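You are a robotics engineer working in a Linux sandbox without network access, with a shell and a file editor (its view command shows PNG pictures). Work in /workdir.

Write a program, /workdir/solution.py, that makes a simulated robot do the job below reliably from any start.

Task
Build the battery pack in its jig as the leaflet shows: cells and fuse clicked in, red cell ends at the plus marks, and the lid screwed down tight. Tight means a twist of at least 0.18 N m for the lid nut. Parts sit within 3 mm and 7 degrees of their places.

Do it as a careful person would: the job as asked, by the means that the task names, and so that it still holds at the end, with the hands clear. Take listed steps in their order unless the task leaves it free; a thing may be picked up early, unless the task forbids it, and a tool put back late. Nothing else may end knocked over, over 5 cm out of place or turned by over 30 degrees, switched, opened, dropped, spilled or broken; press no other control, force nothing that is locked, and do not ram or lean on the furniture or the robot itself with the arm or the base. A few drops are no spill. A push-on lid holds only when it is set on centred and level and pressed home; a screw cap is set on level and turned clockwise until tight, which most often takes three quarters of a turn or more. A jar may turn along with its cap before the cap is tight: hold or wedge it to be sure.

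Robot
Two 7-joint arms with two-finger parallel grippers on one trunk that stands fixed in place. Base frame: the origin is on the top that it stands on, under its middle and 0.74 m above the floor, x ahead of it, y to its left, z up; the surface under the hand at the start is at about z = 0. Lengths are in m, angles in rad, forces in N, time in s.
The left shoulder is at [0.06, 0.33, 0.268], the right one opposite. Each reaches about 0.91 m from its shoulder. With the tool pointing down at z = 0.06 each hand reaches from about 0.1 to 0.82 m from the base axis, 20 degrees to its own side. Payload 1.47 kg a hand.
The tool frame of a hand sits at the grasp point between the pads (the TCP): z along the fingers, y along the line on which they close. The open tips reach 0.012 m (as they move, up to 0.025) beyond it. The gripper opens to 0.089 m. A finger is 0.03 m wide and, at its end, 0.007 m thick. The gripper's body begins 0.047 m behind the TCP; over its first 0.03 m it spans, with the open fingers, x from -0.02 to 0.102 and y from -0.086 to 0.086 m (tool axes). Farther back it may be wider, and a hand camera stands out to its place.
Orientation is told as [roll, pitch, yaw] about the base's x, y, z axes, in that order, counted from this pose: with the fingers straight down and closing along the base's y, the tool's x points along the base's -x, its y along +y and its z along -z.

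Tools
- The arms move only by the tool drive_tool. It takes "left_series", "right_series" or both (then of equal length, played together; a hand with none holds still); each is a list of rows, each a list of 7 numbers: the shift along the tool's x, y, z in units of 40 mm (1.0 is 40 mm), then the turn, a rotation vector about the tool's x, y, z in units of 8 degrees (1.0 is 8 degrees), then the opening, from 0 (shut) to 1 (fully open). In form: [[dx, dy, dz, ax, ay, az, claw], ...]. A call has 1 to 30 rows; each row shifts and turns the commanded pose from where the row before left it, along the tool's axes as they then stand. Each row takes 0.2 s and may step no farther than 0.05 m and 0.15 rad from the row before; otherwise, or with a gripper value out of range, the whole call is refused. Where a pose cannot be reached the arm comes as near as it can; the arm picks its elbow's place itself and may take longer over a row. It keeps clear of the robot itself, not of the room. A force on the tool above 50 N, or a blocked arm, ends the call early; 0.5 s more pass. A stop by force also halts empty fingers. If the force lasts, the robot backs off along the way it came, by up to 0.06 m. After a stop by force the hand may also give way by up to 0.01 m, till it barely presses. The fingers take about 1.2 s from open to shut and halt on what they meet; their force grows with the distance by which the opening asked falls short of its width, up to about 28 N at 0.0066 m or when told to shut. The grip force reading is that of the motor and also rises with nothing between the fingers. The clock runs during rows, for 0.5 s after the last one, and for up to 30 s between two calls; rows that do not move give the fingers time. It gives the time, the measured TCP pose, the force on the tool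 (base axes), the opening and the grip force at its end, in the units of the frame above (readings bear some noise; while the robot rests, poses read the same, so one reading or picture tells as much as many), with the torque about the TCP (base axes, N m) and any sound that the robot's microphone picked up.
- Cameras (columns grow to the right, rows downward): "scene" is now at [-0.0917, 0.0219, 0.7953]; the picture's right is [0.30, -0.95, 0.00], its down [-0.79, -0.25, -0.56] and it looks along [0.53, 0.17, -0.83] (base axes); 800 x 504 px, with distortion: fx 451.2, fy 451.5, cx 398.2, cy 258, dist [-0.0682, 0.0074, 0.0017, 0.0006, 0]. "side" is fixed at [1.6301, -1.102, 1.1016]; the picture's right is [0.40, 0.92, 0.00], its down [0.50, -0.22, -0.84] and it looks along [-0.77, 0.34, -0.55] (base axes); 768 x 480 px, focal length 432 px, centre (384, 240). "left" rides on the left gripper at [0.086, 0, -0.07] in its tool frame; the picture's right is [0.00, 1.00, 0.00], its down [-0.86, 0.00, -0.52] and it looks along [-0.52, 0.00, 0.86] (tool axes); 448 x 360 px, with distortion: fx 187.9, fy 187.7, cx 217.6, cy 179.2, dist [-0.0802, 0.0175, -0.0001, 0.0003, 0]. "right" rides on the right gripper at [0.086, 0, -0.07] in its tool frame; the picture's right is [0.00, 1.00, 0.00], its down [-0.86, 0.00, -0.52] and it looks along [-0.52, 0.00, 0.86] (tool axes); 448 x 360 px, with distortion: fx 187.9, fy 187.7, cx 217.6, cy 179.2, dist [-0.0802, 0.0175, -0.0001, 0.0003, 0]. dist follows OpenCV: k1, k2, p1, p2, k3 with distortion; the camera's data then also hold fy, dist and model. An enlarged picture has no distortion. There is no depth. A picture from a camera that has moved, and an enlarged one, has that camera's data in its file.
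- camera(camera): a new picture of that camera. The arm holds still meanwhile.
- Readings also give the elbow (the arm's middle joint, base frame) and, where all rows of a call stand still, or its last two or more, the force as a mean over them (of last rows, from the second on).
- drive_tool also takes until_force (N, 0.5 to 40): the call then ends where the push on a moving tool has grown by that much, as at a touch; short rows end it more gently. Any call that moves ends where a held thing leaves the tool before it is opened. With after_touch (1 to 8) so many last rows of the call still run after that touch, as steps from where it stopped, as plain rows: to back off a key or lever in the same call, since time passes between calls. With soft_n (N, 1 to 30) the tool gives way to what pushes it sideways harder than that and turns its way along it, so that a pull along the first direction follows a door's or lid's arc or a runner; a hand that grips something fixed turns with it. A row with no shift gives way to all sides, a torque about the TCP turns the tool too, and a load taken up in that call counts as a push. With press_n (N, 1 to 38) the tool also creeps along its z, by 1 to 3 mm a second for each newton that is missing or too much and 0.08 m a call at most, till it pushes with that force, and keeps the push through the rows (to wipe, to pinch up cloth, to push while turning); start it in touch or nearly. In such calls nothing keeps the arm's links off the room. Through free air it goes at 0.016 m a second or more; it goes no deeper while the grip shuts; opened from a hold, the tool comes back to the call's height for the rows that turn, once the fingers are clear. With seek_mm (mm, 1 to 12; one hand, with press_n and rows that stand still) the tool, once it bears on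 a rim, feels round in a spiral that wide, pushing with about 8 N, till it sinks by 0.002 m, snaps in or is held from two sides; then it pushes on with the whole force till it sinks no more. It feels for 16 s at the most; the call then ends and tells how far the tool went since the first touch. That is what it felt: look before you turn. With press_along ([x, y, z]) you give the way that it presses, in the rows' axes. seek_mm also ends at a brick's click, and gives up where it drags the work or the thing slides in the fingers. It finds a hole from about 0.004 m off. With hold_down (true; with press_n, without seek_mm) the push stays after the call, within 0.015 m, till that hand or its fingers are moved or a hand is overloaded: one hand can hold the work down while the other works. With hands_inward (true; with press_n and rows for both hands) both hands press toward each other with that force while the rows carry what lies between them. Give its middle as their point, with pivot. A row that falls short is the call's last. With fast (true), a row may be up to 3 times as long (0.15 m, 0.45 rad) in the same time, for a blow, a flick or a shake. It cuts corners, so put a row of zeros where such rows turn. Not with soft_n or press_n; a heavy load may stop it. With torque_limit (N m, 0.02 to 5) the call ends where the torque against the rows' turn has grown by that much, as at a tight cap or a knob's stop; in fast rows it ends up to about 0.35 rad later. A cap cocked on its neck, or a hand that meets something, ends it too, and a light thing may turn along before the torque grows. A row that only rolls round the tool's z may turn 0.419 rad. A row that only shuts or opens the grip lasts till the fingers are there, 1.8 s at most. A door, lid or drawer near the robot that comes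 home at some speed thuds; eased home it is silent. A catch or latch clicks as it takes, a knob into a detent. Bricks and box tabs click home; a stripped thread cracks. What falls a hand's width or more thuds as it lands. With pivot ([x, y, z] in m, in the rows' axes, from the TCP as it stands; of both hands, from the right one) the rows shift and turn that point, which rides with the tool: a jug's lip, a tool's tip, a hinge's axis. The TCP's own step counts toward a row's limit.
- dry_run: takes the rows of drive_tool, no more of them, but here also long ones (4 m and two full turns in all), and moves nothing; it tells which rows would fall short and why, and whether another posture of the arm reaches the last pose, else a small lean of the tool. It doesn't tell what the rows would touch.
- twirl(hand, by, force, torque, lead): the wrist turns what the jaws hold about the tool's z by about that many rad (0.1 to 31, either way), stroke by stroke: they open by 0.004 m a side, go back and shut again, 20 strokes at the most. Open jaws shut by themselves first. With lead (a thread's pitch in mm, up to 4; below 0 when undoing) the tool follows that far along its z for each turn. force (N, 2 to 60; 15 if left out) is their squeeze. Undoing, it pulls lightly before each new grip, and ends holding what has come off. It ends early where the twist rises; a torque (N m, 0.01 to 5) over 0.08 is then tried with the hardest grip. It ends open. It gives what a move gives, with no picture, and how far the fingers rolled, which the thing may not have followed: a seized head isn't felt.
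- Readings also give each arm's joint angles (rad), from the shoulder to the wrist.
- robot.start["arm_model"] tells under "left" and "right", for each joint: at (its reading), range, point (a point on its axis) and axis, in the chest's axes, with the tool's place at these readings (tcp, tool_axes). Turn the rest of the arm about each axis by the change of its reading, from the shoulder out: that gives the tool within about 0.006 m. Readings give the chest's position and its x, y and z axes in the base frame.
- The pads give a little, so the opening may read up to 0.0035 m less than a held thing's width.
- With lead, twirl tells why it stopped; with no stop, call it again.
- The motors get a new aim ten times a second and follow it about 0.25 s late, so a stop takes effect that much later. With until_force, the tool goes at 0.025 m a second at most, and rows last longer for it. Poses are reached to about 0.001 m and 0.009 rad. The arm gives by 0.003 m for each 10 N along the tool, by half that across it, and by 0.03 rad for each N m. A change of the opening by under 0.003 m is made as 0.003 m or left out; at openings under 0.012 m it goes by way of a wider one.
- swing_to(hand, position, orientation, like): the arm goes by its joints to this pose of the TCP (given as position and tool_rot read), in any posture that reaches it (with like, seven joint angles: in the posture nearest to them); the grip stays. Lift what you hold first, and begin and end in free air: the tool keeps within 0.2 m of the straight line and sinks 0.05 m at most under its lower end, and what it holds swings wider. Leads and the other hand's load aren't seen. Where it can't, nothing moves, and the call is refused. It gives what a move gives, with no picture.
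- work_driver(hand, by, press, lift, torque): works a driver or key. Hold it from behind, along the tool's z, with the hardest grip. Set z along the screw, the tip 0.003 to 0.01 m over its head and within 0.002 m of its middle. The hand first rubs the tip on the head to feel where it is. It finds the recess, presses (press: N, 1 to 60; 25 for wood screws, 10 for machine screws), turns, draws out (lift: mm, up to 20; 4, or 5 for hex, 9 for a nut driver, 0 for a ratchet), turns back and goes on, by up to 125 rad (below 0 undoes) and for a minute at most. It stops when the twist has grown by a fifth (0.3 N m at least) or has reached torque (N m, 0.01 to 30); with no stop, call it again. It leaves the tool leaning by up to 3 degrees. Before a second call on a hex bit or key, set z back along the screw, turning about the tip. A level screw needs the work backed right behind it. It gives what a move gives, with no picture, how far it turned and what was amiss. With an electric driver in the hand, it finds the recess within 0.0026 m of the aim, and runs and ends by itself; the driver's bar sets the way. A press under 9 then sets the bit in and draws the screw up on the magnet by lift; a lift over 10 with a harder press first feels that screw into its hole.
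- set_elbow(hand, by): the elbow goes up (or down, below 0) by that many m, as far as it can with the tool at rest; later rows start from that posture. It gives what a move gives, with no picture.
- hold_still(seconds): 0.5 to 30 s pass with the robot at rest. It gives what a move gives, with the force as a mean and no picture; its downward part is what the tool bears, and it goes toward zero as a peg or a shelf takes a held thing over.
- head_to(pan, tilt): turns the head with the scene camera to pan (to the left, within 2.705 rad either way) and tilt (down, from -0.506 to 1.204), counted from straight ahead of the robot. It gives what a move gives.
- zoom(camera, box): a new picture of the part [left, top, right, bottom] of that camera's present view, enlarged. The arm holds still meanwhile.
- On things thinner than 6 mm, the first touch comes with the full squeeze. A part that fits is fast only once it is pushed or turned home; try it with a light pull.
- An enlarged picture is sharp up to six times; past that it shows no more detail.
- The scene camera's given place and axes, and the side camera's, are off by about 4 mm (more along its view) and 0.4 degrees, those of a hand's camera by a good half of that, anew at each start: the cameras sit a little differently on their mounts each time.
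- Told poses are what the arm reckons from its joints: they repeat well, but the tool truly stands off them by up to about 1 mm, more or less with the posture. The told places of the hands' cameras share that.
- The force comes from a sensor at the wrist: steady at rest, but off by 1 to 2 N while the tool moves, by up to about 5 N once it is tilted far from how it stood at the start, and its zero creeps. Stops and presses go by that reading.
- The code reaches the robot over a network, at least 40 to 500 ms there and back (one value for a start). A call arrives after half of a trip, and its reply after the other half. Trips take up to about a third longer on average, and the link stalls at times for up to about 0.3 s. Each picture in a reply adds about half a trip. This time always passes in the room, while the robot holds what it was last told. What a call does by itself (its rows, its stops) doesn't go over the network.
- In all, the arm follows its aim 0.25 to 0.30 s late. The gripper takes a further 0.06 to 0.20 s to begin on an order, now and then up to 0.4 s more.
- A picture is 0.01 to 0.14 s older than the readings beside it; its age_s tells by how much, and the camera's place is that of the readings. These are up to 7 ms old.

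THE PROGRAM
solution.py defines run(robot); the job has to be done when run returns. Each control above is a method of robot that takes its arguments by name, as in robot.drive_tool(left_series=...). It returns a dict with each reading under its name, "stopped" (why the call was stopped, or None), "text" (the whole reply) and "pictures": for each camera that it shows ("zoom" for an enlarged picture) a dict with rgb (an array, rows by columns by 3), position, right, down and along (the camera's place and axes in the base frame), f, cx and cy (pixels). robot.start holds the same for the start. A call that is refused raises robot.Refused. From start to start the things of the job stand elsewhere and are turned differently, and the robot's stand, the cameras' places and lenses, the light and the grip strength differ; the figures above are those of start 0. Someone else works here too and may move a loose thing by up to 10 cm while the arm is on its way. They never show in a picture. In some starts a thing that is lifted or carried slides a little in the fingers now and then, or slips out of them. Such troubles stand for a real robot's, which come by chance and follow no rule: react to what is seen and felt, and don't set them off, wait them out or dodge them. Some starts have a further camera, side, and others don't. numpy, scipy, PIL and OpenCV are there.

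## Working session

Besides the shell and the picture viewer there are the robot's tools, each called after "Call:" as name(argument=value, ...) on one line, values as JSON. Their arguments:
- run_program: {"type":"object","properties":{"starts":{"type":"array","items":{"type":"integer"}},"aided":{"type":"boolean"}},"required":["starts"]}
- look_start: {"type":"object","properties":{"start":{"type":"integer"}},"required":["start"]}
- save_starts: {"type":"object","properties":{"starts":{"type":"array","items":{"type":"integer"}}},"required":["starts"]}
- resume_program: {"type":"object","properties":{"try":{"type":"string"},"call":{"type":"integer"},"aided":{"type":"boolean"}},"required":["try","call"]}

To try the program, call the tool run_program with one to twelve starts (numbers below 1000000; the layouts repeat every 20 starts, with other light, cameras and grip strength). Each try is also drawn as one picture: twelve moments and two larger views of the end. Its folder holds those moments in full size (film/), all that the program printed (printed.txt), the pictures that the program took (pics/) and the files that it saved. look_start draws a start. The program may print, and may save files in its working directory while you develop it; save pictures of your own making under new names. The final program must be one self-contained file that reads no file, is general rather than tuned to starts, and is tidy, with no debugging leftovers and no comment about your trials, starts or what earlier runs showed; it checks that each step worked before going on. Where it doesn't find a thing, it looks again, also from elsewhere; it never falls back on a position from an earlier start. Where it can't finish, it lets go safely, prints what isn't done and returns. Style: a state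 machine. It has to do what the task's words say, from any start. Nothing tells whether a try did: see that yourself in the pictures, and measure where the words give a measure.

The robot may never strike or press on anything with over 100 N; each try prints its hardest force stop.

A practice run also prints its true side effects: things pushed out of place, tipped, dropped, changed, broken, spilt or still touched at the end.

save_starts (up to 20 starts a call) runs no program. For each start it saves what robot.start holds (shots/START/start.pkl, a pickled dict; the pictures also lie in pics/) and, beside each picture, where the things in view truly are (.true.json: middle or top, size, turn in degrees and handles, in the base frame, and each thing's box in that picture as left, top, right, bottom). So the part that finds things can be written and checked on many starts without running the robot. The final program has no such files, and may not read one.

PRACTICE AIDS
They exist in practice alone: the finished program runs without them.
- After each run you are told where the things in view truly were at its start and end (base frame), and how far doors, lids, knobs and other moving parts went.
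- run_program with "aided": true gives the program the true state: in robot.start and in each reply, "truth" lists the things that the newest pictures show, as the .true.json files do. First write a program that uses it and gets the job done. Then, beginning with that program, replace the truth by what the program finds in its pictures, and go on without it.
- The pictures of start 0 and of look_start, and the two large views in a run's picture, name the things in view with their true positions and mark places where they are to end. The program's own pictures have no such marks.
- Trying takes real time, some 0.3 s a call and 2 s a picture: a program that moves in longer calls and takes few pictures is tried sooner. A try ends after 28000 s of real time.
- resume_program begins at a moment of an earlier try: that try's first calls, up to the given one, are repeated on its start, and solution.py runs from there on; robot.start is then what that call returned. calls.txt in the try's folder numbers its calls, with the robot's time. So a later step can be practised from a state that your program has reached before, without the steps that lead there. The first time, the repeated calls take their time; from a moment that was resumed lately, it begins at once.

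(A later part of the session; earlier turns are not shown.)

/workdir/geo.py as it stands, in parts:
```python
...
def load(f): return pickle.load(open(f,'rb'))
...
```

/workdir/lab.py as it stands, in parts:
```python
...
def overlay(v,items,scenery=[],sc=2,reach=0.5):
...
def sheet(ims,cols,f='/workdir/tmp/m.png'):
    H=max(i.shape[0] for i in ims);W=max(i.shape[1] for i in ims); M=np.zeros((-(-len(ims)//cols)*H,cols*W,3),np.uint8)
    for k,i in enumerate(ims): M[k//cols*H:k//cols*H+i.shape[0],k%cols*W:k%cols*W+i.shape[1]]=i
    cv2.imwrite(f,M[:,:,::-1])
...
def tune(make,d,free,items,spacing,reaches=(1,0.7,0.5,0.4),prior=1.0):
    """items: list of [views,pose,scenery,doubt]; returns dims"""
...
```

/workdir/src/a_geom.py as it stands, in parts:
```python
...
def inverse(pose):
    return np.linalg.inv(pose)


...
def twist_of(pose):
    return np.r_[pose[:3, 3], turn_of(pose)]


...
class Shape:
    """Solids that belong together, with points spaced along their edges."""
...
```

```bash
cd /workdir && ls runs/016_start1/out | grep png | tr '\n' ' '; ls tmp | head -50; cat mont.py; cat runs/016_start1/printed.txt | cut -c1-260 | head -40; python3 -c "
import json;d=json.load(open('shots/0/pics/'+sorted(__import__('os').listdir('shots/0/pics'))[0]));print(str(d)[:600])"; ls shots/0/pics
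```

```text
board_0hov.png board_1held.png board_2wide.png board_3near.png board_4done.png board_blk7.png board_blk8.png board_blk9.png cell0_0hov.png cell0_1held.png cell0_2wide.png cell0_3near.png cell0_4done.png cell0_blk0.png cell1_0hov.png cell1_1held.png cell1_2wide.png cell1_3near.png cell1_4done.png cell2_0hov.png cell2_1held.png cell2_2wide.png cell2_3near.png cell2_4done.png cell3_0hov.png cell3_1held.png cell3_2wide.png cell3_3near.png cell3_4done.png cell3_blk1.png cell3_blk2.png cell3_blk3.png cell3_blk4.png cell3_blk5.png cell4_0hov.png cell4_1held.png cell4_2wide.png cell4_3near.png cell4_4done.png cell5_0hov.png cell5_1held.png cell5_2wide.png cell5_3near.png cell5_4done.png cell6_0hov.png cell6_1held.png cell6_2wide.png cell6_3near.png cell6_4done.png cell6_blk6.png cell7_0hov.png cell7_1held.png cell7_2wide.png cell7_3near.png cell7_4done.png end_f.png fing_f.png fing_l.png fing_r.png fuse_0hov.png fuse_1held.png fuse_2wide.png fuse_3near.png fuse_4done.png k0.png k1.png k2.png k3.png k4.png lid_0hov.png lid_1held.png lid_2wide.png lid_3near.png lid_4done.png lid_blk10.png lid_blk11.png lid_blk12.png lid_blk13.png lid_blk14.png mod_0hov.png mod_1held.png mod_2wide.png mod_3near.png mod_4done.png nut0_0hov.png nut0_1held.png nut0_2wide.png nut0_3near.png nut0_4done.png nut1_0hov.png nut1_1held.png nut1_2wide.png nut1_3near.png nut1_4done.png nut1_blk15.png nut1_blk16.png nut1_blk17.png nut1_blk18.png nut1_blk19.png nut2_0hov.png nut2_1held.png nut2_2wide.png nut2_3near.png nut2_4done.png nut2_blk20.png nut2_blk21.png nut2_blk22.png nut2_blk23.png nut2_blk24.png nut2_set.png nut3_0hov.png nut3_1held.png nut3_2wide.png nut3_3near.png nut3_4done.png nut3_set.png s0_f.png s0_z.png s1_f.png s1_z.png s2_f.png s2_z.png a.png
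b.png
c0.npy
cd.pkl
fd.pkl
m.png
m0.png
m12.png
m18.png
m6.png
import sys,cv2,numpy as np
# mont.py out cols scale files...
out,cols,sc=sys.argv[1],int(sys.argv[2]),float(sys.argv[3]); fs=sys.argv[4:]
ims=[cv2.imread(f) for f in fs]
ims=[cv2.resize(i,None,fx=sc,fy=sc,interpolation=cv2.INTER_CUBIC if sc>1 else cv2.INTER_AREA) for i in ims]
H=max(i.shape[0] for i in ims);W=max(i.shape[1] for i in ims)
rows=(len(ims)+cols-1)//cols
M=np.zeros((rows*H,cols*W,3),np.uint8)
for k,(i,f) in enumerate(zip(ims,fs)):
    r,c=divmod(k,cols); M[r*H:r*H+i.shape[0],c*W:c*W+i.shape[1]]=i
    cv2.putText(M,f.split('/')[-1][:-4],(c*W+3,r*H+14),0,0.5,(0,255,255),1)
cv2.imwrite(out,M)
cell0 e [ 0.5  0.2 -0. ] w 0.0185 0.0185 | w 0.0185   !! 70.8 [616. 151.  32.] 0.0185 stopped in row 11 (left hand): the force on the tool changed by as much as was asked; the commanded pose now lies on the row's line, as far along as the tool got
blocked@14.8 [0.3, -0.1, 0.5] 8.6:-0 7.4:1 6.6:3 5.7:5 3.8:5 0.5:3 heard: snap [ 0.3 -0.6  0.5]
cell1 e [ 0.2  0.  -0.1] w 0.0185 0.0185 | w 0.0185 7.7:-0 7.2:2 6.3:5 5.4:6 1.9:4 0.1:7 heard: snap [ 0.4 -1.   0.1]
cell2 e [ 0.8  0.7 -0.5] w 0.0185 0.0185 | w 0.0185 8.4:-0 7.0:2 6.0:4 5.5:7 2.6:4 1.2:7 -0.2:8 heard: snap [ 0.7 -0.5 -0.2]
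cell3 e [ 1.   0.9 -0.4] w 0.0179 0.0179 | w 0.0179   !! 237.2 [516. 150.  37.] 0.0179 stopped in row 3 (left hand): the force on the tool changed by as much as was asked; the commanded pose now lies on the row's line, as far along as the tool got
blocked@20.2 [-0.3, 0.0, 0.3]   !! 247.0 [517. 149.  37.] 0.0179 stopped in row 5 (left hand): the force on the tool changed by as much as was asked; the commanded pose now lies on the row's line, as far along as the tool got
blocked@20.3 [0.0, 0.4, 0.2]   !! 251.9 [516. 153.  37.] 0.0179 stopped in row 5 (left hand): the force on the tool changed by as much as was asked; the commanded pose now lies on the row's line, as far along as the tool got
blocked@20.0 [-0.1, 0.2, 0.2]   !! 257.0 [516. 149.  37.] 0.0179 stopped in row 6 (left hand): the force on the tool changed by as much as was asked; the commanded pose now lies on the row's line, as far along as the tool got
blocked@19.6 [-0.1, 0.2, 0.1]   !! 266.9 [516. 153.  36.] 0.0179 stopped in row 5 (left hand): the force on the tool changed by as much as was asked; the commanded pose now lies on the row's line, as far along as the tool got
blocked@19.3 [0.1, 0.2, 0.3] 21.8:-0 20.7:-0 19.2:2 18.0:3 15.5:3 13.3:3 11.3:3 8.7:2 7.7:2 5.7:3 3.4:3 1.9:4 -0.4:2 -0.5:7 -0.5:11 -0.5:15 [ 0.5  2.8 -0.5]
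cell4 e [ 0.8  1.3 -0.3] w 0.0185 0.0185 | w 0.0185 7.3:0 6.4:3 5.6:5 3.6:5 1.3:4 -0.2:6 heard: snap [ 0.5 -0.7 -0.2]
cell5 e [ 0.8  1.3 -0.3] w 0.0185 0.0185 | w 0.0185 8.9:0 6.9:1 6.5:4 5.1:5 3.5:5 1.1:6 heard: snap [ 0.5 -0.4  1.1]
cell6 e [ 1.1  1.2 -0.4] w 0.0185 0.0185 | w 0.0185   !! 437.2 [417. 152.  32.] 0.0185 stopped in row 8 (left hand): the force on the tool changed by as much as was asked; the commanded pose now lies on the row's line, as far along as the tool got
blocked@14.6 [-0.1, 0.0, 0.7] 8.6:-0 6.7:2 6.2:4 5.0:7 3.4:6 1.6:10 -0.4:9 heard: snap [ 0.6 -0.4 -0.4]
cell7 e [-0.8  1.2 -0.2] w 0.0185 0.0185 | w 0.0185 8.1:-0 7.0:2 6.2:5 5.2:7 5.2:11 0.9:6 heard: snap [ 0.7 -0.8  0.9]
board e [-0.7  0.1  0.6] w 0.0221 0.0221 | w 0.0221   !! 542.5 [349. 149.  32.] 0.0221 stopped in row 10 (left hand): the force on the tool changed by as much as was asked; the commanded pose now lies on the row's line, as far along as the tool got
blocked@6.4 [0.5, -0.2, 0.2]   !! 547.4 [348. 150.  32.] 0.0221 stopped in row 10 (left hand): the force on the tool changed by as much as was asked; the commanded pose now lies on the row's line, as far along as the tool got
blocked@6.7 [0.2, -0.4, 0.7]   !! 558.0 [349. 150.  31.] 0.0221 stopped in row 9 (left hand): the force on the tool changed by as much as was asked; the commanded pose now lies on the row's line, as far along as the tool got
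blocked@6.1 [0.5, -0.3, 0.4] 2.0:1 -0.5:1 -0.6:6 [ 1.2 -0.1 -0.6]
fuse e [-0.4  0.1  0.9] w 0.0053 0.0048 | w 0.0048 7.1:3 6.9:5 5.8:8 5.3:13 4.4:16 3.5:18 0.4:15 heard: snap [ 1.2 -1.3  0.4]
mod e [-0.3 -0.2  0.7] w 0.0179 0.0179 | w 0.0179 2.0:0 -0.1:0 -0.5:5 -0.5:10 [ 0.2 -0.6 -0.5]
lid e [0.1 0.6 0.1] w 0.014 0.014 | w 0.014   !! 695.7 [477. 150.  71.] 0.014 stopped in row 4 (left hand): the force on the tool changed by as much as was asked; the commanded pose now lies on the row's line, as far along as the tool got
blocked@18.3 [0.5, 0.1, 0.8]   !! 702.5 [477. 149.  70.] 0.014 stopped in row 4 (left hand): the force on the tool changed by as much as was asked; the commanded pose now lies on the row's line, as far along as the tool got
blocked@16.7 [0.1, -0.3, 0.6]   !! 707.1 [477. 152.  71.] 0.014 stopped in row 3 (left hand): the force on the tool changed by as much as was asked; the commanded pose now lies on the row's line, as far along as the tool got
blocked@17.9 [0.0, -0.1, 0.7]   !! 713.9 [478. 150.  70.] 0.014 stopped in row 4 (left hand): the force on the tool changed by as much as was asked; the commanded pose now lies on the row's line, as far along as the tool got
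blocked@17.3 [0.2, 0.4, -0.1]   !! 721.7 [477. 149.  70.] 0.014 stopped in row 4 (left hand): the force on the tool changed by as much as was asked; the commanded pose now lies on the row's line, as far along as the tool got
blocked@16.7 [0.3, -0.4, 2.0] 19.7:-1 17.8:2 17.5:3 16.3:4 15.4:6 [-0.2 -2.2 15.4]
nut0 e [-0.1  0.2  0. ] w 0.026 0.026 | w 0.026 4.4:1 4.3:7 [-0.5 -0.2  4.3]
   twirl 71 [-0.2  0.5  2.2] [0.002, -0.011, 1.496] : 17.296 strokes: 8 stopped: the twist at the wrist rose to the torque asked for
nut1 e [0.3 0.1 0.1] w 0.026 0.026 | w 0.026   !! 889.0 [654. 116.  70.] 0.026 stopped in row 3 (left hand): the force on the tool changed by as much as was asked; the commanded pose now lies on the row's line, as far along as the tool got
blocked@26.5 [-1.1, 0.4, 3.0]   !! 898.5 [653. 115.  70.] 0.026 stopped in row 3 (left hand): the force on the tool changed by as much as was asked; the commanded pose now lies on the row's line, as far along as the tool got
blocked@25.9 [-1.4, -0.7, 3.1]   !! 908.0 [654. 116.  70.] 0.026 stopped in row 3 (left hand): the force on the tool changed by as much as was asked; the commanded pose now lies on the row's line, as far along as the tool got
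blocked@25.6 [-1.2, -0.4, 2.8]   !! 917.6 [656. 116.  68.] 0.026 stopped in row 4 (left hand): the force on the tool changed by as much as was asked; the commanded pose now lies on the row's line, as far along as the tool got
blocked@24.0 [-1.3, -0.7, 2.3]   !! 927.4 [652. 116.  68.] 0.026 stopped in row 4 (left hand): the force on the tool changed by as much as was asked; the commanded pose now lies on the row's line, as far along as the tool got
blocked@24.0 [-1.3, -0.3, 2.0] 25.7:0 23.9:1 23.7:4 [-0.7 -0.4 23.7]
   twirl 65 [-3.4  0.4 24.5] [0.024, -0.093, -0.526] : 19.373 strokes: 7
   twirl 127 [-4.3 -0.6 26.4] [0.024, -0.08, -0.528] : 15.708 strokes: 6
nut2 e [-0.2 -0.1  0.3] w 0.026 0.026 | w 0.026   !! 1094.0 [653. 185.  71.] 0.026 stopped in row 4 (left hand): the force on the tool changed by as much as was asked; the commanded pose now lies on the row's line, as far along as the tool got
blocked@26.6 [-2.7, -0.4, 6.5]   !! 1104.3 [654. 183.  71.] 0.026 stopped in row 3 (left hand): the force on the tool changed by as much as was asked; the commanded pose now lies on the row's line, as far along as the tool got
blocked@26.5 [-2.7, -0.7, 5.4]   !! 1114.1 [653. 185.  70.] 0.026 stopped in row 4 (left hand): the force on the tool changed by as much as was asked; the commanded pose now lies on the row's line, as far along as the tool got
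{'position': [0.3259, 0.4919, 0.3851], 'right': [-0.0002, 1.0, -0.0014], 'down': [0.8554, 0.0009, 0.518], 'along': [0.518, -0.0011, -0.8554], 'f': 187.9, 'cx': 217.6, 'cy': 179.2, 'fy': 187.7, 'dist': [-0.0802, 0.0175, -0.0001, 0.0003, 0], 'model': 'radial', 'age_s': 0.03}
000_left.json
000_left.png
000_left.true.json
000_right.json
000_right.png
000_right.true.json
000_scene.json
000_scene.png
000_scene.true.json
000_side.json
000_side.png
000_side.true.json
```

```bash
cd /workdir && python3 mont.py tmp/m.png 3 1.3 runs/016_start1/out/s{0,1,2}_f.png runs/016_start1/out/s{0,1,2}_z.png
```

```text
(no output)
```

View /workdir/tmp/m.png

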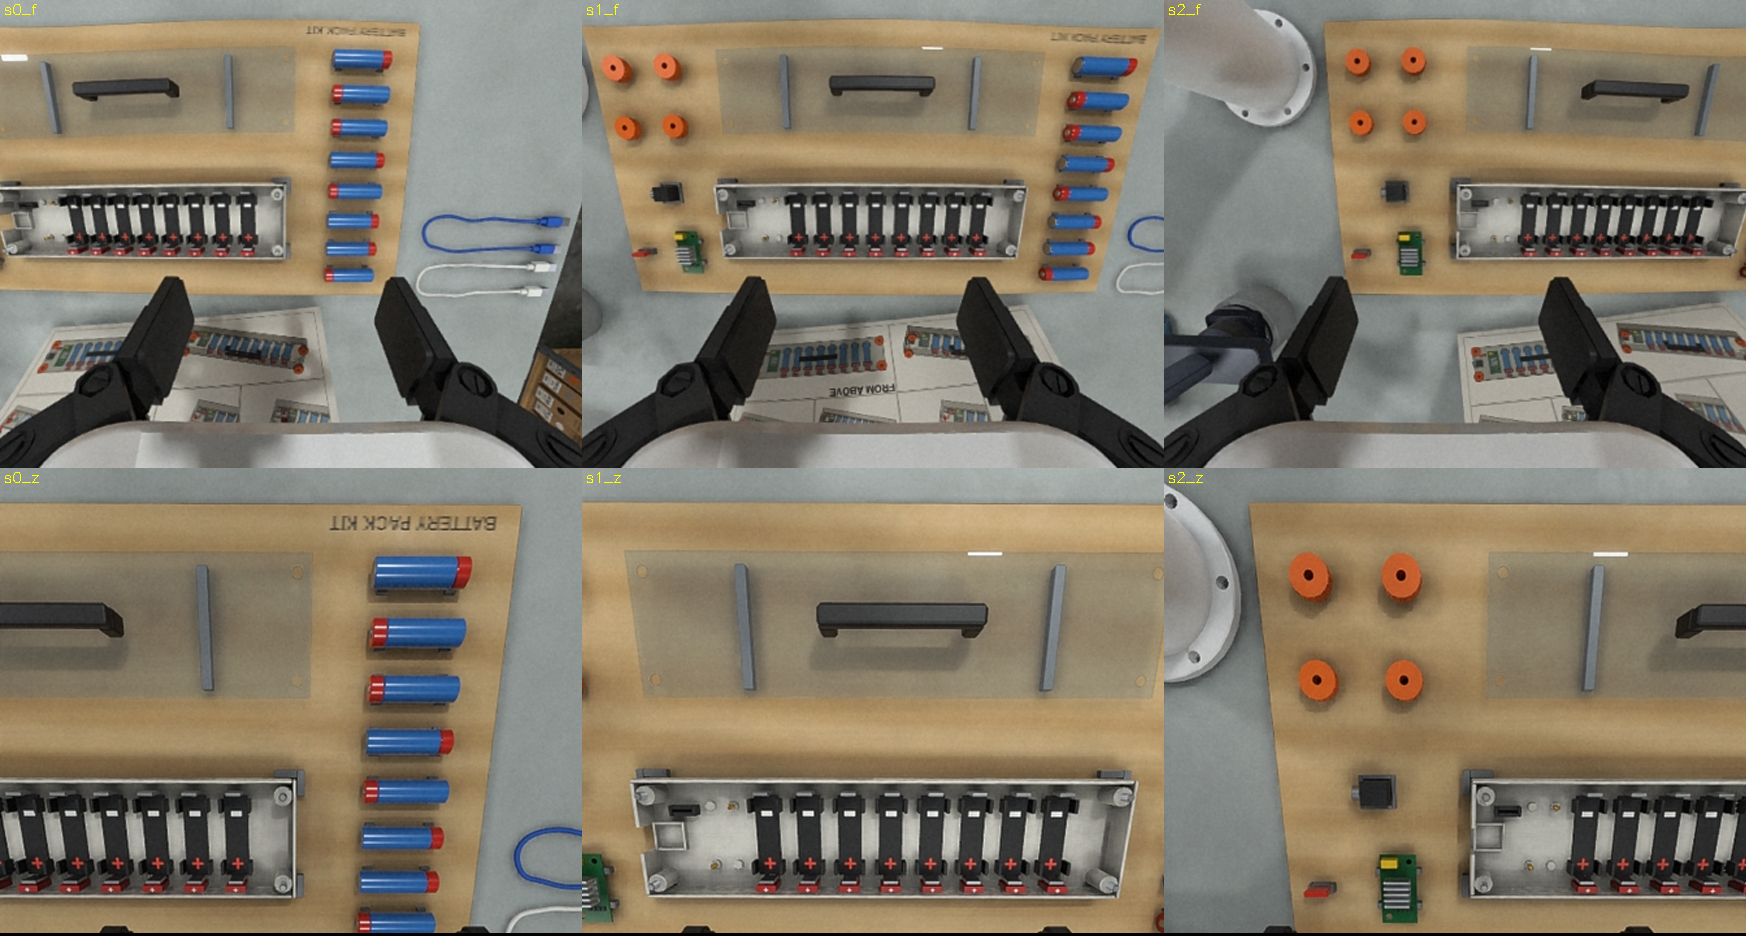

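```bash
cd /workdir && ls runs/009_start0/out | grep png | tr '\n' ' '; python3 mont.py tmp/m.png 4 1.0 runs/016_start2/out/{cell2,board,fuse,mod}_{0hov,1held,3near,4done}.png
```

```text
board_00.png board_01.png board_03.png board_04.png board_06.png board_07.png cell_11.png cell_12.png cell_13.png fuse_00.png fuse_01.png fuse_03.png fuse_06.png handle_08.png handle_10.png handle_11.png handle_14.png handle_15.png holder_00.png holder_02.png holder_04.png holder_07.png lidA_08.png lidA_09.png lidA_10.png lidA_15.png lidB_11.png lidB_12.png lidB_13.png mod_00.png mod_01.png mod_02.png mod_03.png mod_04.png mod_06.png mod_07.png nut_01.png nut_02.png nut_04.png nut_06.png 
```

View /workdir/tmp/m.png

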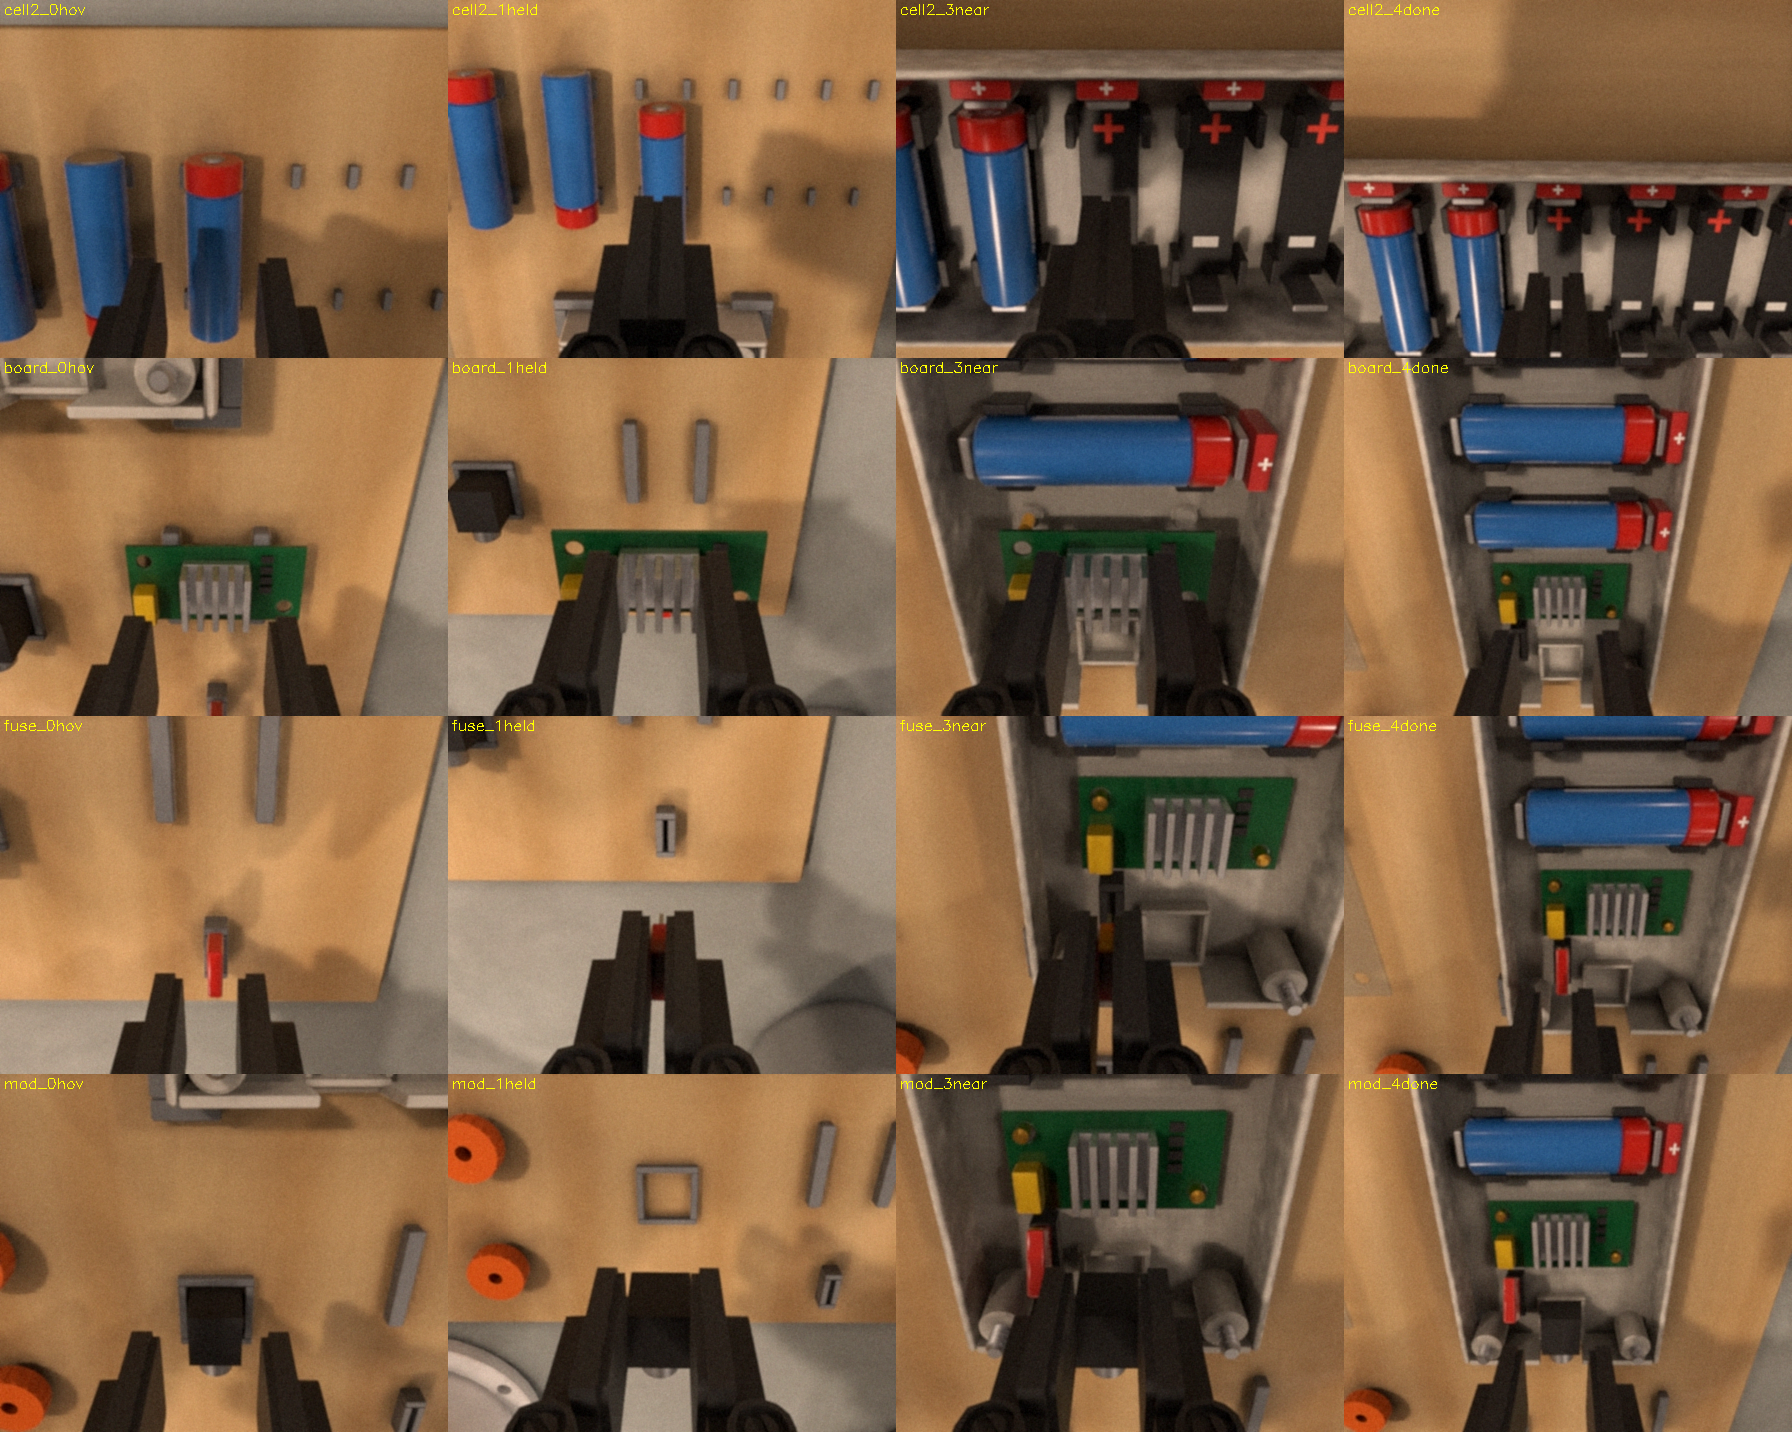

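```bash
cd /workdir && python3 mont.py tmp/m.png 4 1.0 runs/009_start0/out/{board_00,board_03,board_06,cell_12,fuse_00,fuse_03,fuse_06,holder_02,mod_00,mod_02,mod_06,holder_07,handle_08,handle_14,lidA_09,nut_02}.png
```

```text
(no output)
```

View /workdir/tmp/m.png

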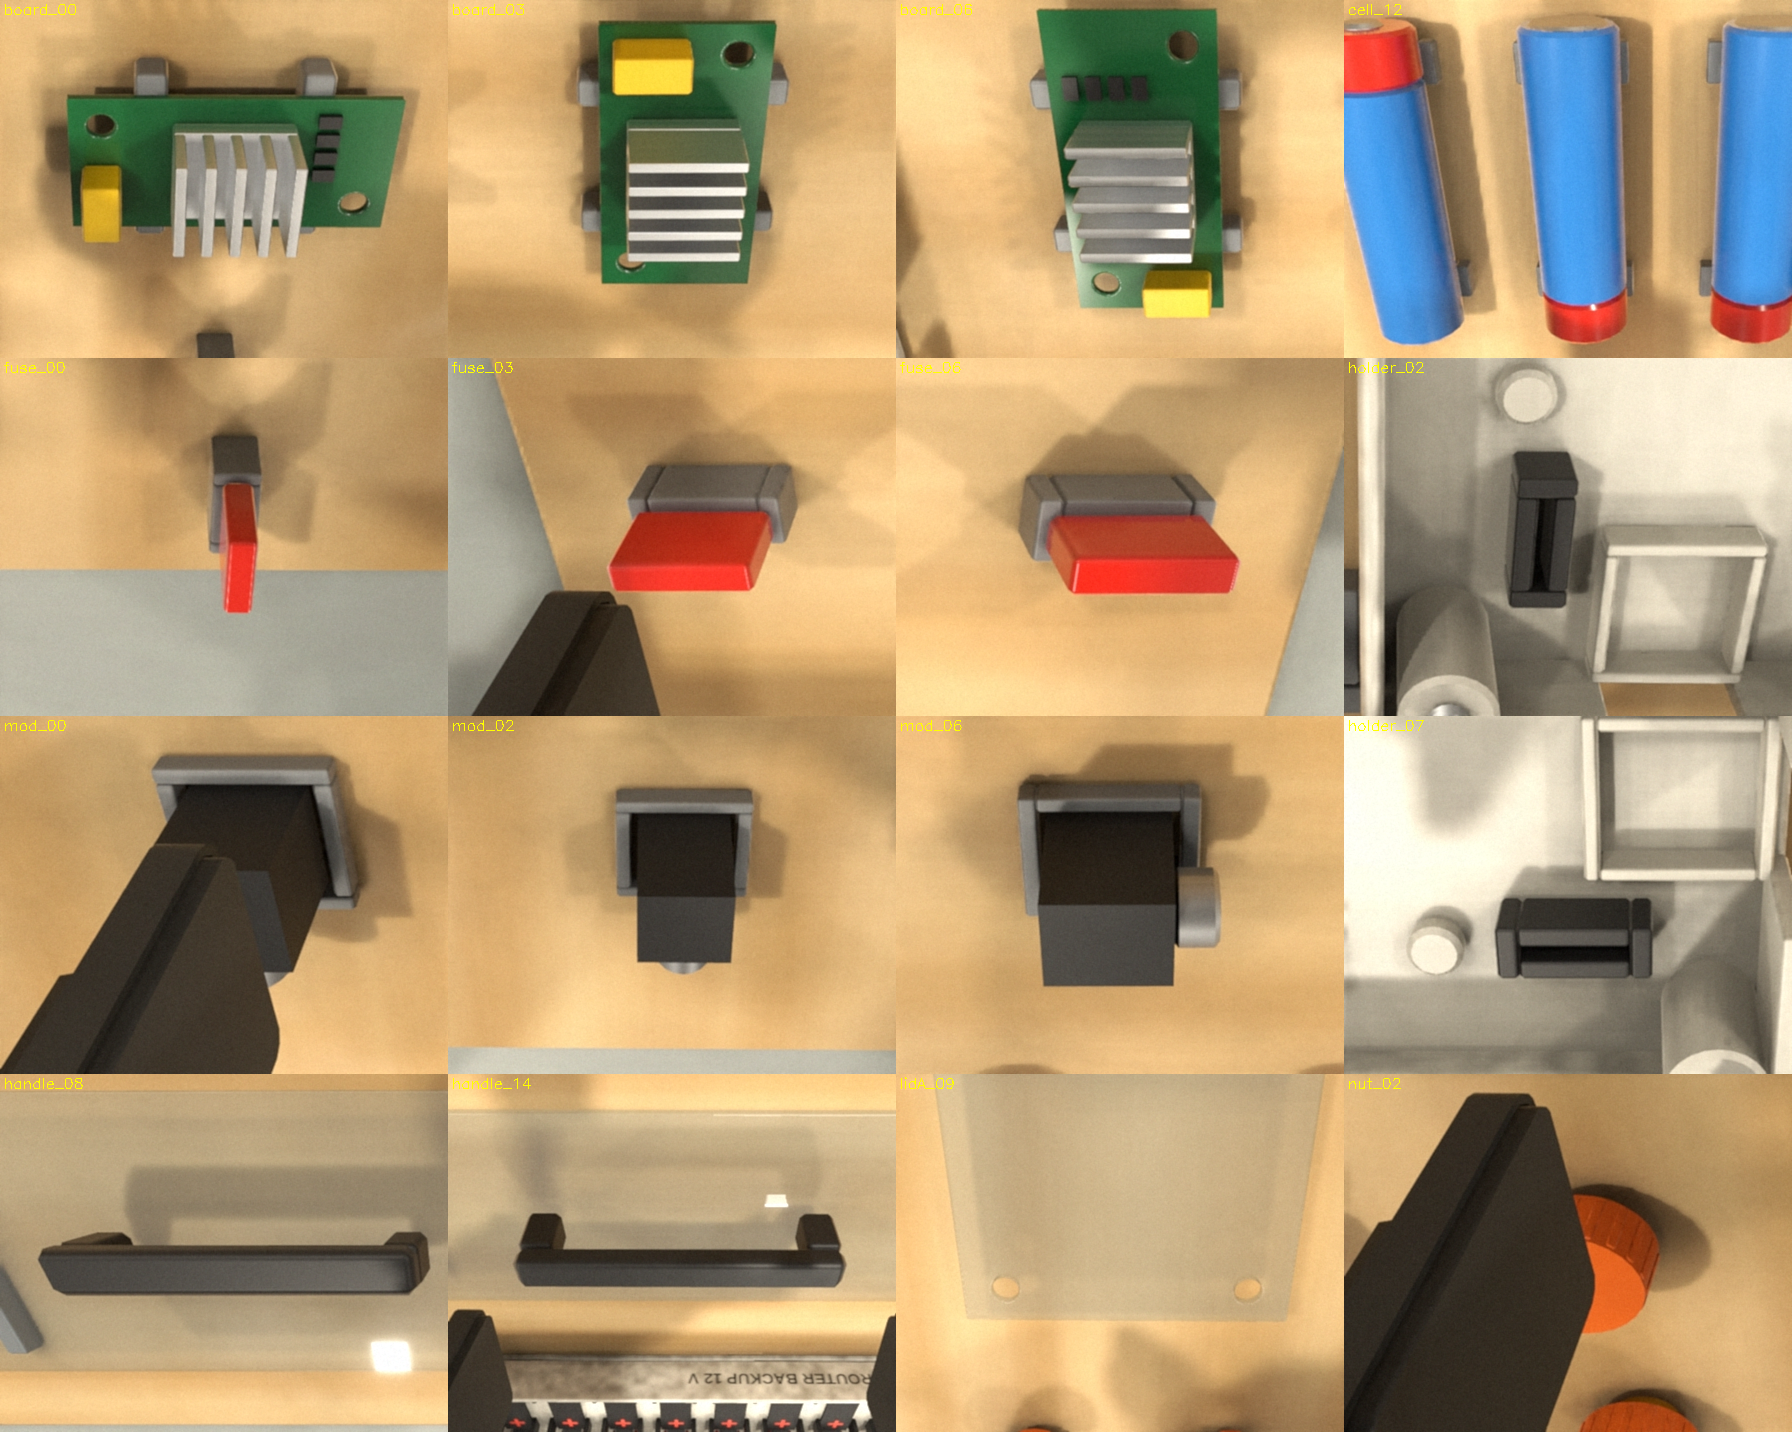

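```bash
cd /workdir && python3 -c "
import json
d=json.load(open('shots/0/pics/000_scene.true.json'))
for t in (d if isinstance(d,list) else d.get('things',d)): print(str(t)[:330])
"
```

```text
{'name': 'protection board', 'centre': [0.232, 0.105, 0.023], 'size': [0.03, 0.06, 0.015], 'yaw': 180.0, 'tilt': 0, 'foot_top_z': [0.015, 0.03], 'box': [391, 334, 427, 357]}
{'name': 'output module', 'centre': [0.213, 0.185, 0.019], 'size': [0.027, 0.018, 0.021], 'yaw': -180.0, 'tilt': 0, 'foot_top_z': [0.008, 0.029], 'box': [359, 331, 372, 349]}
{'name': 'battery case lid', 'centre': [0.487, 0.3, 0.031], 'size': [0.372, 0.092, 0.03], 'yaw': -180.0, 'tilt': 0, 'foot_top_z': [0.016, 0.046], 'box': [305, 157, 401, 293]}
{'name': 'pack cell', 'centre': [0.747, 0.334, 0.017], 'size': [0.018, 0.065, 0.018], 'yaw': -90.0, 'tilt': 3, 'foot_top_z': [0.008, 0.027], 'box': [374, 128, 388, 149]}
{'name': 'pack cell', 'centre': [0.747, 0.297, 0.017], 'size': [0.018, 0.065, 0.018], 'yaw': 90.0, 'tilt': 3, 'foot_top_z': [0.008, 0.027], 'box': [388, 131, 403, 152]}
{'name': 'pack cell', 'centre': [0.747, 0.26, 0.017], 'size': [0.018, 0.065, 0.018], 'yaw': 90.0, 'tilt': 3, 'foot_top_z': [0.008, 0.027], 'box': [402, 134, 416, 156]}
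{'name': 'pack cell', 'centre': [0.747, 0.223, 0.017], 'size': [0.018, 0.065, 0.018], 'yaw': -90.0, 'tilt': 3, 'foot_top_z': [0.008, 0.027], 'box': [416, 137, 430, 159]}
{'name': 'pack cell', 'centre': [0.747, 0.186, 0.017], 'size': [0.018, 0.065, 0.018], 'yaw': 90.0, 'tilt': 3, 'foot_top_z': [0.008, 0.027], 'box': [431, 140, 444, 162]}
{'name': 'pack cell', 'centre': [0.747, 0.149, 0.017], 'size': [0.018, 0.065, 0.018], 'yaw': -90.0, 'tilt': 3, 'foot_top_z': [0.008, 0.027], 'box': [445, 143, 459, 165]}
{'name': 'pack cell', 'centre': [0.747, 0.112, 0.017], 'size': [0.018, 0.065, 0.018], 'yaw': -90.0, 'tilt': 3, 'foot_top_z': [0.008, 0.027], 'box': [460, 146, 473, 168]}
{'name': 'pack cell', 'centre': [0.747, 0.075, 0.017], 'size': [0.018, 0.065, 0.018], 'yaw': 90.0, 'tilt': 3, 'foot_top_z': [0.008, 0.027], 'box': [475, 149, 488, 172]}
{'name': 'pack fuse', 'centre': [0.167, 0.105, 0.02], 'size': [0.019, 0.005, 0.02], 'yaw': -180.0, 'tilt': 0, 'foot_top_z': [0.01, 0.03], 'box': [396, 370, 402, 383]}
{'name': 'lid nut', 'centre': [0.242, 0.33, 0.016], 'size': [0.026, 0.026, 0.015], 'yaw': -180.0, 'tilt': 0, 'foot_top_z': [0.008, 0.023], 'box': [292, 300, 306, 314]}
{'name': 'lid nut', 'centre': [0.18, 0.33, 0.016], 'size': [0.026, 0.026, 0.015], 'yaw': -180.0, 'tilt': 0, 'foot_top_z': [0.008, 0.023], 'box': [278, 327, 293, 343]}
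{'name': 'lid nut', 'centre': [0.242, 0.265, 0.016], 'size': [0.026, 0.026, 0.015], 'yaw': -180.0, 'tilt': 0, 'foot_top_z': [0.008, 0.023], 'box': [323, 309, 338, 324]}
{'name': 'lid nut', 'centre': [0.18, 0.265, 0.016], 'size': [0.026, 0.026, 0.015], 'yaw': -180.0, 'tilt': 0, 'foot_top_z': [0.008, 0.023], 'box': [310, 337, 325, 353]}
```

```bash
cd /workdir && cat > parts_dev.py <<'EOF'
from lab import *
def case_solids(d):
    f=d['floor']
    solids = [box(GREY, 372, 92, (0, f)), box(GREY, (183, 186), 92, (0, 26.5))]
    for side in (-1, 1):
        solids += [box(GREY, 372, (side * 43, side * d['woy']), (0, 26.5)),
                   box(GREY, (-186, -183), (side * 11, side * 46), (0, 26.5))]
    for x in BAYS:
        def about(size):
            return x - size / 2, x + size / 2
        solids += [box(BLACK, about(d['sw']), d['sl'], (f, d['stop'])),
                   box(GREY, about(d['mw']), (d['my0'], d['my1']), (5, d['mz'])),
                   box(RED, about(d['pl']), (d['py'] - d['pw']/2, d['py'] + d['pw']/2), (5, d['mz'])),
                   box(RED, about(d['pw']), (d['py'] - d['pl']/2, d['py'] + d['pl']/2), (5, d['mz'])),
                   box(RED, about(d['bw']), (d['by0'], d['by1']), (f, d['btop']))]
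        for side in (-1, 1):
            solids.append(box(GREY, about(d['cw']), (side * d['cy0'], side * d['cy1']), (f, d['ctop'])))
            solids += [box(BLACK, (x + k * d['kx0'], x + k * d['kx1']), (side * d['ky0'], side * d['ky1']), (f, d['ktop'])) for k in (-1, 1)]
    for x, y in STUDS:
        solids += [rod(GREY, 7, f, 26.5, (x, y, 0), sides=12), rod(GREY, 3, 26, 36.4, (x, y, 0), sides=8)]
    solids += [rod(YELLOW, 2, 8, 15, (x, y, 0), sides=12) for x, y in ((-119, 24), (-137, -24))]
    solids.append(box(BLACK, (d['hx0'], d['hx1']), (d['hy0'], d['hy1']), (f, d['htop'])))
    return solids
def cell_solids(d):
    return [rod(BLUE,d['r'],-d['h'],d['c'],along='x'),rod(RED,d['r2'],d['c'],d['h2'],along='x'),rod(GREY,d['rd'],-d['h']-0.1,0,along='x')]
CELLD=dict(r=9,h=32.3,c=23,r2=9.1,h2=32.3,rd=7.5)
def board_solids(d):
    return [box(GREEN,d['x'],d['y'],(0,d['t'])),box(GREY,d['sx'],d['sy'],(1,d['sz'])),box(YELLOW,(d['cx0'],d['cx1']),(d['cy0'],d['cy1']),(1,d['cz']))]+[rod(GREY,d['hr'],1,d['t']+0.02,(k*9,k*24,0),sides=12) for k in(-1,1)]
BOARDD=dict(x=30,y=60,t=1.6,sx=20,sy=22,sz=15.2,cx0=-12.5,cx1=0.5,cy0=20.5,cy1=27.5,cz=9,hr=2.7)
def fuse_solids(d):
    return [box(RED,d['x'],d['y'],(d['z0'],20)),box(GREY,14,1.3,(0,8))]
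FUSED=dict(x=19,y=5,z0=7.5)
def mod_solids(d):
    return [box(BLACK,d['x'],d['y'],(0,d['z'])),rod(GREY,d['r'],-d['l'],0,(0,0,d['bz']),along='x',sides=16)]
MODD=dict(x=20,y=18,z=21,r=5.5,l=17,bz=12)
def lid_solids(d):
    return [box(BLACK,d['x'],d['y'],(d['z0'],30))]+[box(BLACK,(k*d['lx0'],k*d['lx1']),d['ly'],(3,d['z0']+1)) for k in(-1,1)]
LIDD=dict(x=108,y=14,z0=22,lx0=40,lx1=54,ly=14)
def nut_solids(d):
    return [rod(ORANGE,d['r'],0,d['h']),rod(BLACK,d['hr'],1,d['h']+0.02,sides=12)]
NUTD=dict(r=13,h=15,hr=3.2)
def fing_solids(d):
    s=[]
    for k in(-1,1):
        s+=[box(BLACK,(d['px0'],d['px1']),(k*d['py0'],k*d['qy0']),(-20,d['pz'])),box(BLACK,(d['qx0'],d['qx1']),(k*d['qy0'],k*d['qy1']),(-20,d['qz'])),box(BLACK,(d['rx0'],d['rx1']),(k*d['qy1'],k*d['ry']),(-20,d['rz']))]
    return s
EOF
python3 -c "
import pickle
print(pickle.load(open('tmp/cd.pkl','rb')));x=pickle.load(open('tmp/fd.pkl','rb'));print(x[0]);print(type(x[1]),x[1][1] if isinstance(x[1],dict) else x[1][0])"; cat t4.py
```

```text
{'floor': np.float64(3.550527106838608), 'wx': 183, 'wy': 43, 'woy': np.float64(45.65752889742985), 'wtop': 26.5, 'sw': np.float64(18.88761240283697), 'sl': np.float64(66.02753625906035), 'stop': np.float64(5.3433600622571875), 'mw': np.float64(8.494363859354145), 'my0': np.float64(16.17783377363304), 'my1': np.float64(20.41907229422063), 'mz': np.float64(6.515282206135804), 'pl': np.float64(9.441079969810183), 'pw': np.float64(2.205998363022884), 'py': np.float64(-22.940048917197824), 'bw': np.float64(15.48587711844059), 'by0': np.float64(-42.076221315515134), 'by1': np.float64(-36.04734764214582), 'btop': np.float64(22.619323427019786), 'cw': np.float64(11.422267435919476), 'cy0': np.float64(33.455988393907624), 'cy1': np.float64(35.95892315429808), 'ctop': np.float64(20.501570951304775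), 'kx0': np.float64(9.963855902215919), 'kx1': np.float64(12.321516009124634), 'ky0': np.float64(19.80508072110739), 'ky1': np.float64(30.224603612051027), 'ktop': np.float64(15.083018615337156), 'hx0': np.float64(-166.95959599309128), 'hx1': np.float64(-146.7287338210385), 'hy0': np.float64(16.981705305983123), 'hy1': np.float64(24.86958016654335), 'htop': np.float64(12.8733269507064)}
{'px1': np.float64(13.754555328724091), 'y0': 44.45, 'y1': np.float64(45.400150491609004), 'pz': np.float64(10.403253181686772), 'qx1': np.float64(16.13467953904098), 'y2': np.float64(51.67344000876653), 'qz': np.float64(9.716210827550995), 'rx': np.float64(8.53410420500084), 'y3': np.float64(58.28246999926441), 'rz': np.float64(0.07721679594564544)}
<class 'dict'> [[ 9.99998969e-01  9.65134447e-04  1.06362189e-03 -7.86174378e-01]
 [-9.67137676e-04  9.99997757e-01  1.88450053e-03  1.81030914e-01]
 [-1.06180071e-03 -1.88552726e-03  9.99997659e-01  1.92660996e+00]
 [ 0.00000000e+00  0.00000000e+00  0.00000000e+00  1.00000000e+00]]
from geo import *
np.set_printoptions(suppress=True,linewidth=150)
c=np.load('tmp/c0.npy')
ps={f.split('/')[-1][:-4]:corrected(load(f),c) for f in sorted(glob.glob('runs/009_start0/out/*.pkl'))}
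def V(k,ex=()): return [p for n,p in ps.items() if n.startswith(k) and n not in ex]
B=V('board',('board_04',));F=V('fuse',('fuse_01',));Mo=V('mod',('mod_00',))
M=dict(pcb=(rect,B,[.2323,.1053,.0175,.030,.060]),hole1=(circ,B,[.2413,.1293,.0175,.0027]),hole2=(circ,B,[.2233,.0813,.0175,.0027]),
sink=(rect,B,[.2323,.1053,.031,.020,.020]),yel=(rect,B,[.2263,.1273,.024,.013,.007]),
fuse=(rect,F,[.1673,.1053,.031,.019,.005]),mod=(rect,Mo,[.2173,.1853,.030,.020,.018]),nut=(circ,V('nut'),[.2423,.2653,.024,.013]),nuthole=(circ,V('nut'),[.2423,.2653,.024,.003]),
holder=(rect,V('holder'),[.320,.1723,.020,.022,.008]),slot=(rect,V('holder'),[.320,.1723,.020,.0155,.0025]),
handle=(rect,V('handle'),[.4873,.3003,.046,.108,.012]),lid=(rect,V('lid')+V('handle'),[.4873,.3003,.019,.372,.092]),
lh1=(circ,V('lidA'),[.3113,.3343,.018,.0037]),lh2=(circ,V('lidA'),[.3113,.2663,.018,.0037]),lh3=(circ,V('lidB'),[.6633,.3343,.018,.0037]),lh4=(circ,V('lidB'),[.6633,.2663,.018,.0037]))
polys=[]
for n,(m,W,x0) in M.items():
    x,e,k=efit(W,m,x0,(0.0016,0.001,0.0006,0.0004,0.0003)); print(n,np.round(x*1000,2),round(e,2),k); polys.append(m(x)[0])
w('tmp/a.png',np.vstack([np.hstack([draw(ps[n],polys,1.2)[:425] for n in r]) for r in(('board_00','board_03','board_07'),('fuse_00','fuse_03','mod_04'),('holder_00','holder_04','nut_04'),('handle_14','handle_10','lidA_09'))]))
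```

```bash
cd /workdir && cat > t5.py <<'EOF'
from parts_dev import *
cd=pickle.load(open('tmp/cd.pkl','rb')); fd,mounts=pickle.load(open('tmp/fd.pkl','rb'))
items=[]
for s in range(1,7):
    for f in sorted(glob.glob(f'runs/016_start{s}/out/k?.pkl')):
        v=lv(f,mounts[s]); items.append([[v],C0.copy(),[],np.array((3,3,3,.01,.01,.01))])
sh=Shape(case_solids(cd),3)
for it in items: it[1]=fit(sh,it[1],it[0],[],it[3],(2,1,.5))[0]
free=[k for k in cd if k not in('wx','wy','wtop','floor','py')]
cd=tune(case_solids,cd,free,items,3,(0.7,0.5,0.4))
print(np.array([twist_of(inverse(C0)@it[1])*K3 for it in items]).mean(0),np.array([twist_of(inverse(C0)@it[1])*K3 for it in items]).std(0))
pickle.dump(cd,open('tmp/cd2.pkl','wb'))
sh=Shape(case_solids(cd),3)
sheet([overlay(items[k][0][0],[(sh,items[k][1])]) for k in (0,4)],2)
EOF
time python3 t5.py
```

```text
woy=45.55 sw=18.97 sl=66.02 stop=4.64 mw=8.52 my0=16.20 my1=20.40 mz=6.07 pl=9.29 pw=2.14 bw=15.52 by0=-42.09 by1=-35.64 btop=21.91 cw=11.13 cy0=33.30 cy1=35.96? ctop=19.86 kx0=9.89 kx1=12.36 ky0=19.86 ky1=30.20 ktop=14.54 hx0=-166.14? hx1=-146.80 hy0=17.07 hy1=24.83 htop=12.94? | med 0.157
[-0.44  0.1   0.61  0.6   1.19  0.07] [0.34 0.48 0.29 3.88 2.84 3.53]
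real	0m7.415s
user	0m7.769s
sys	0m0.112s
```

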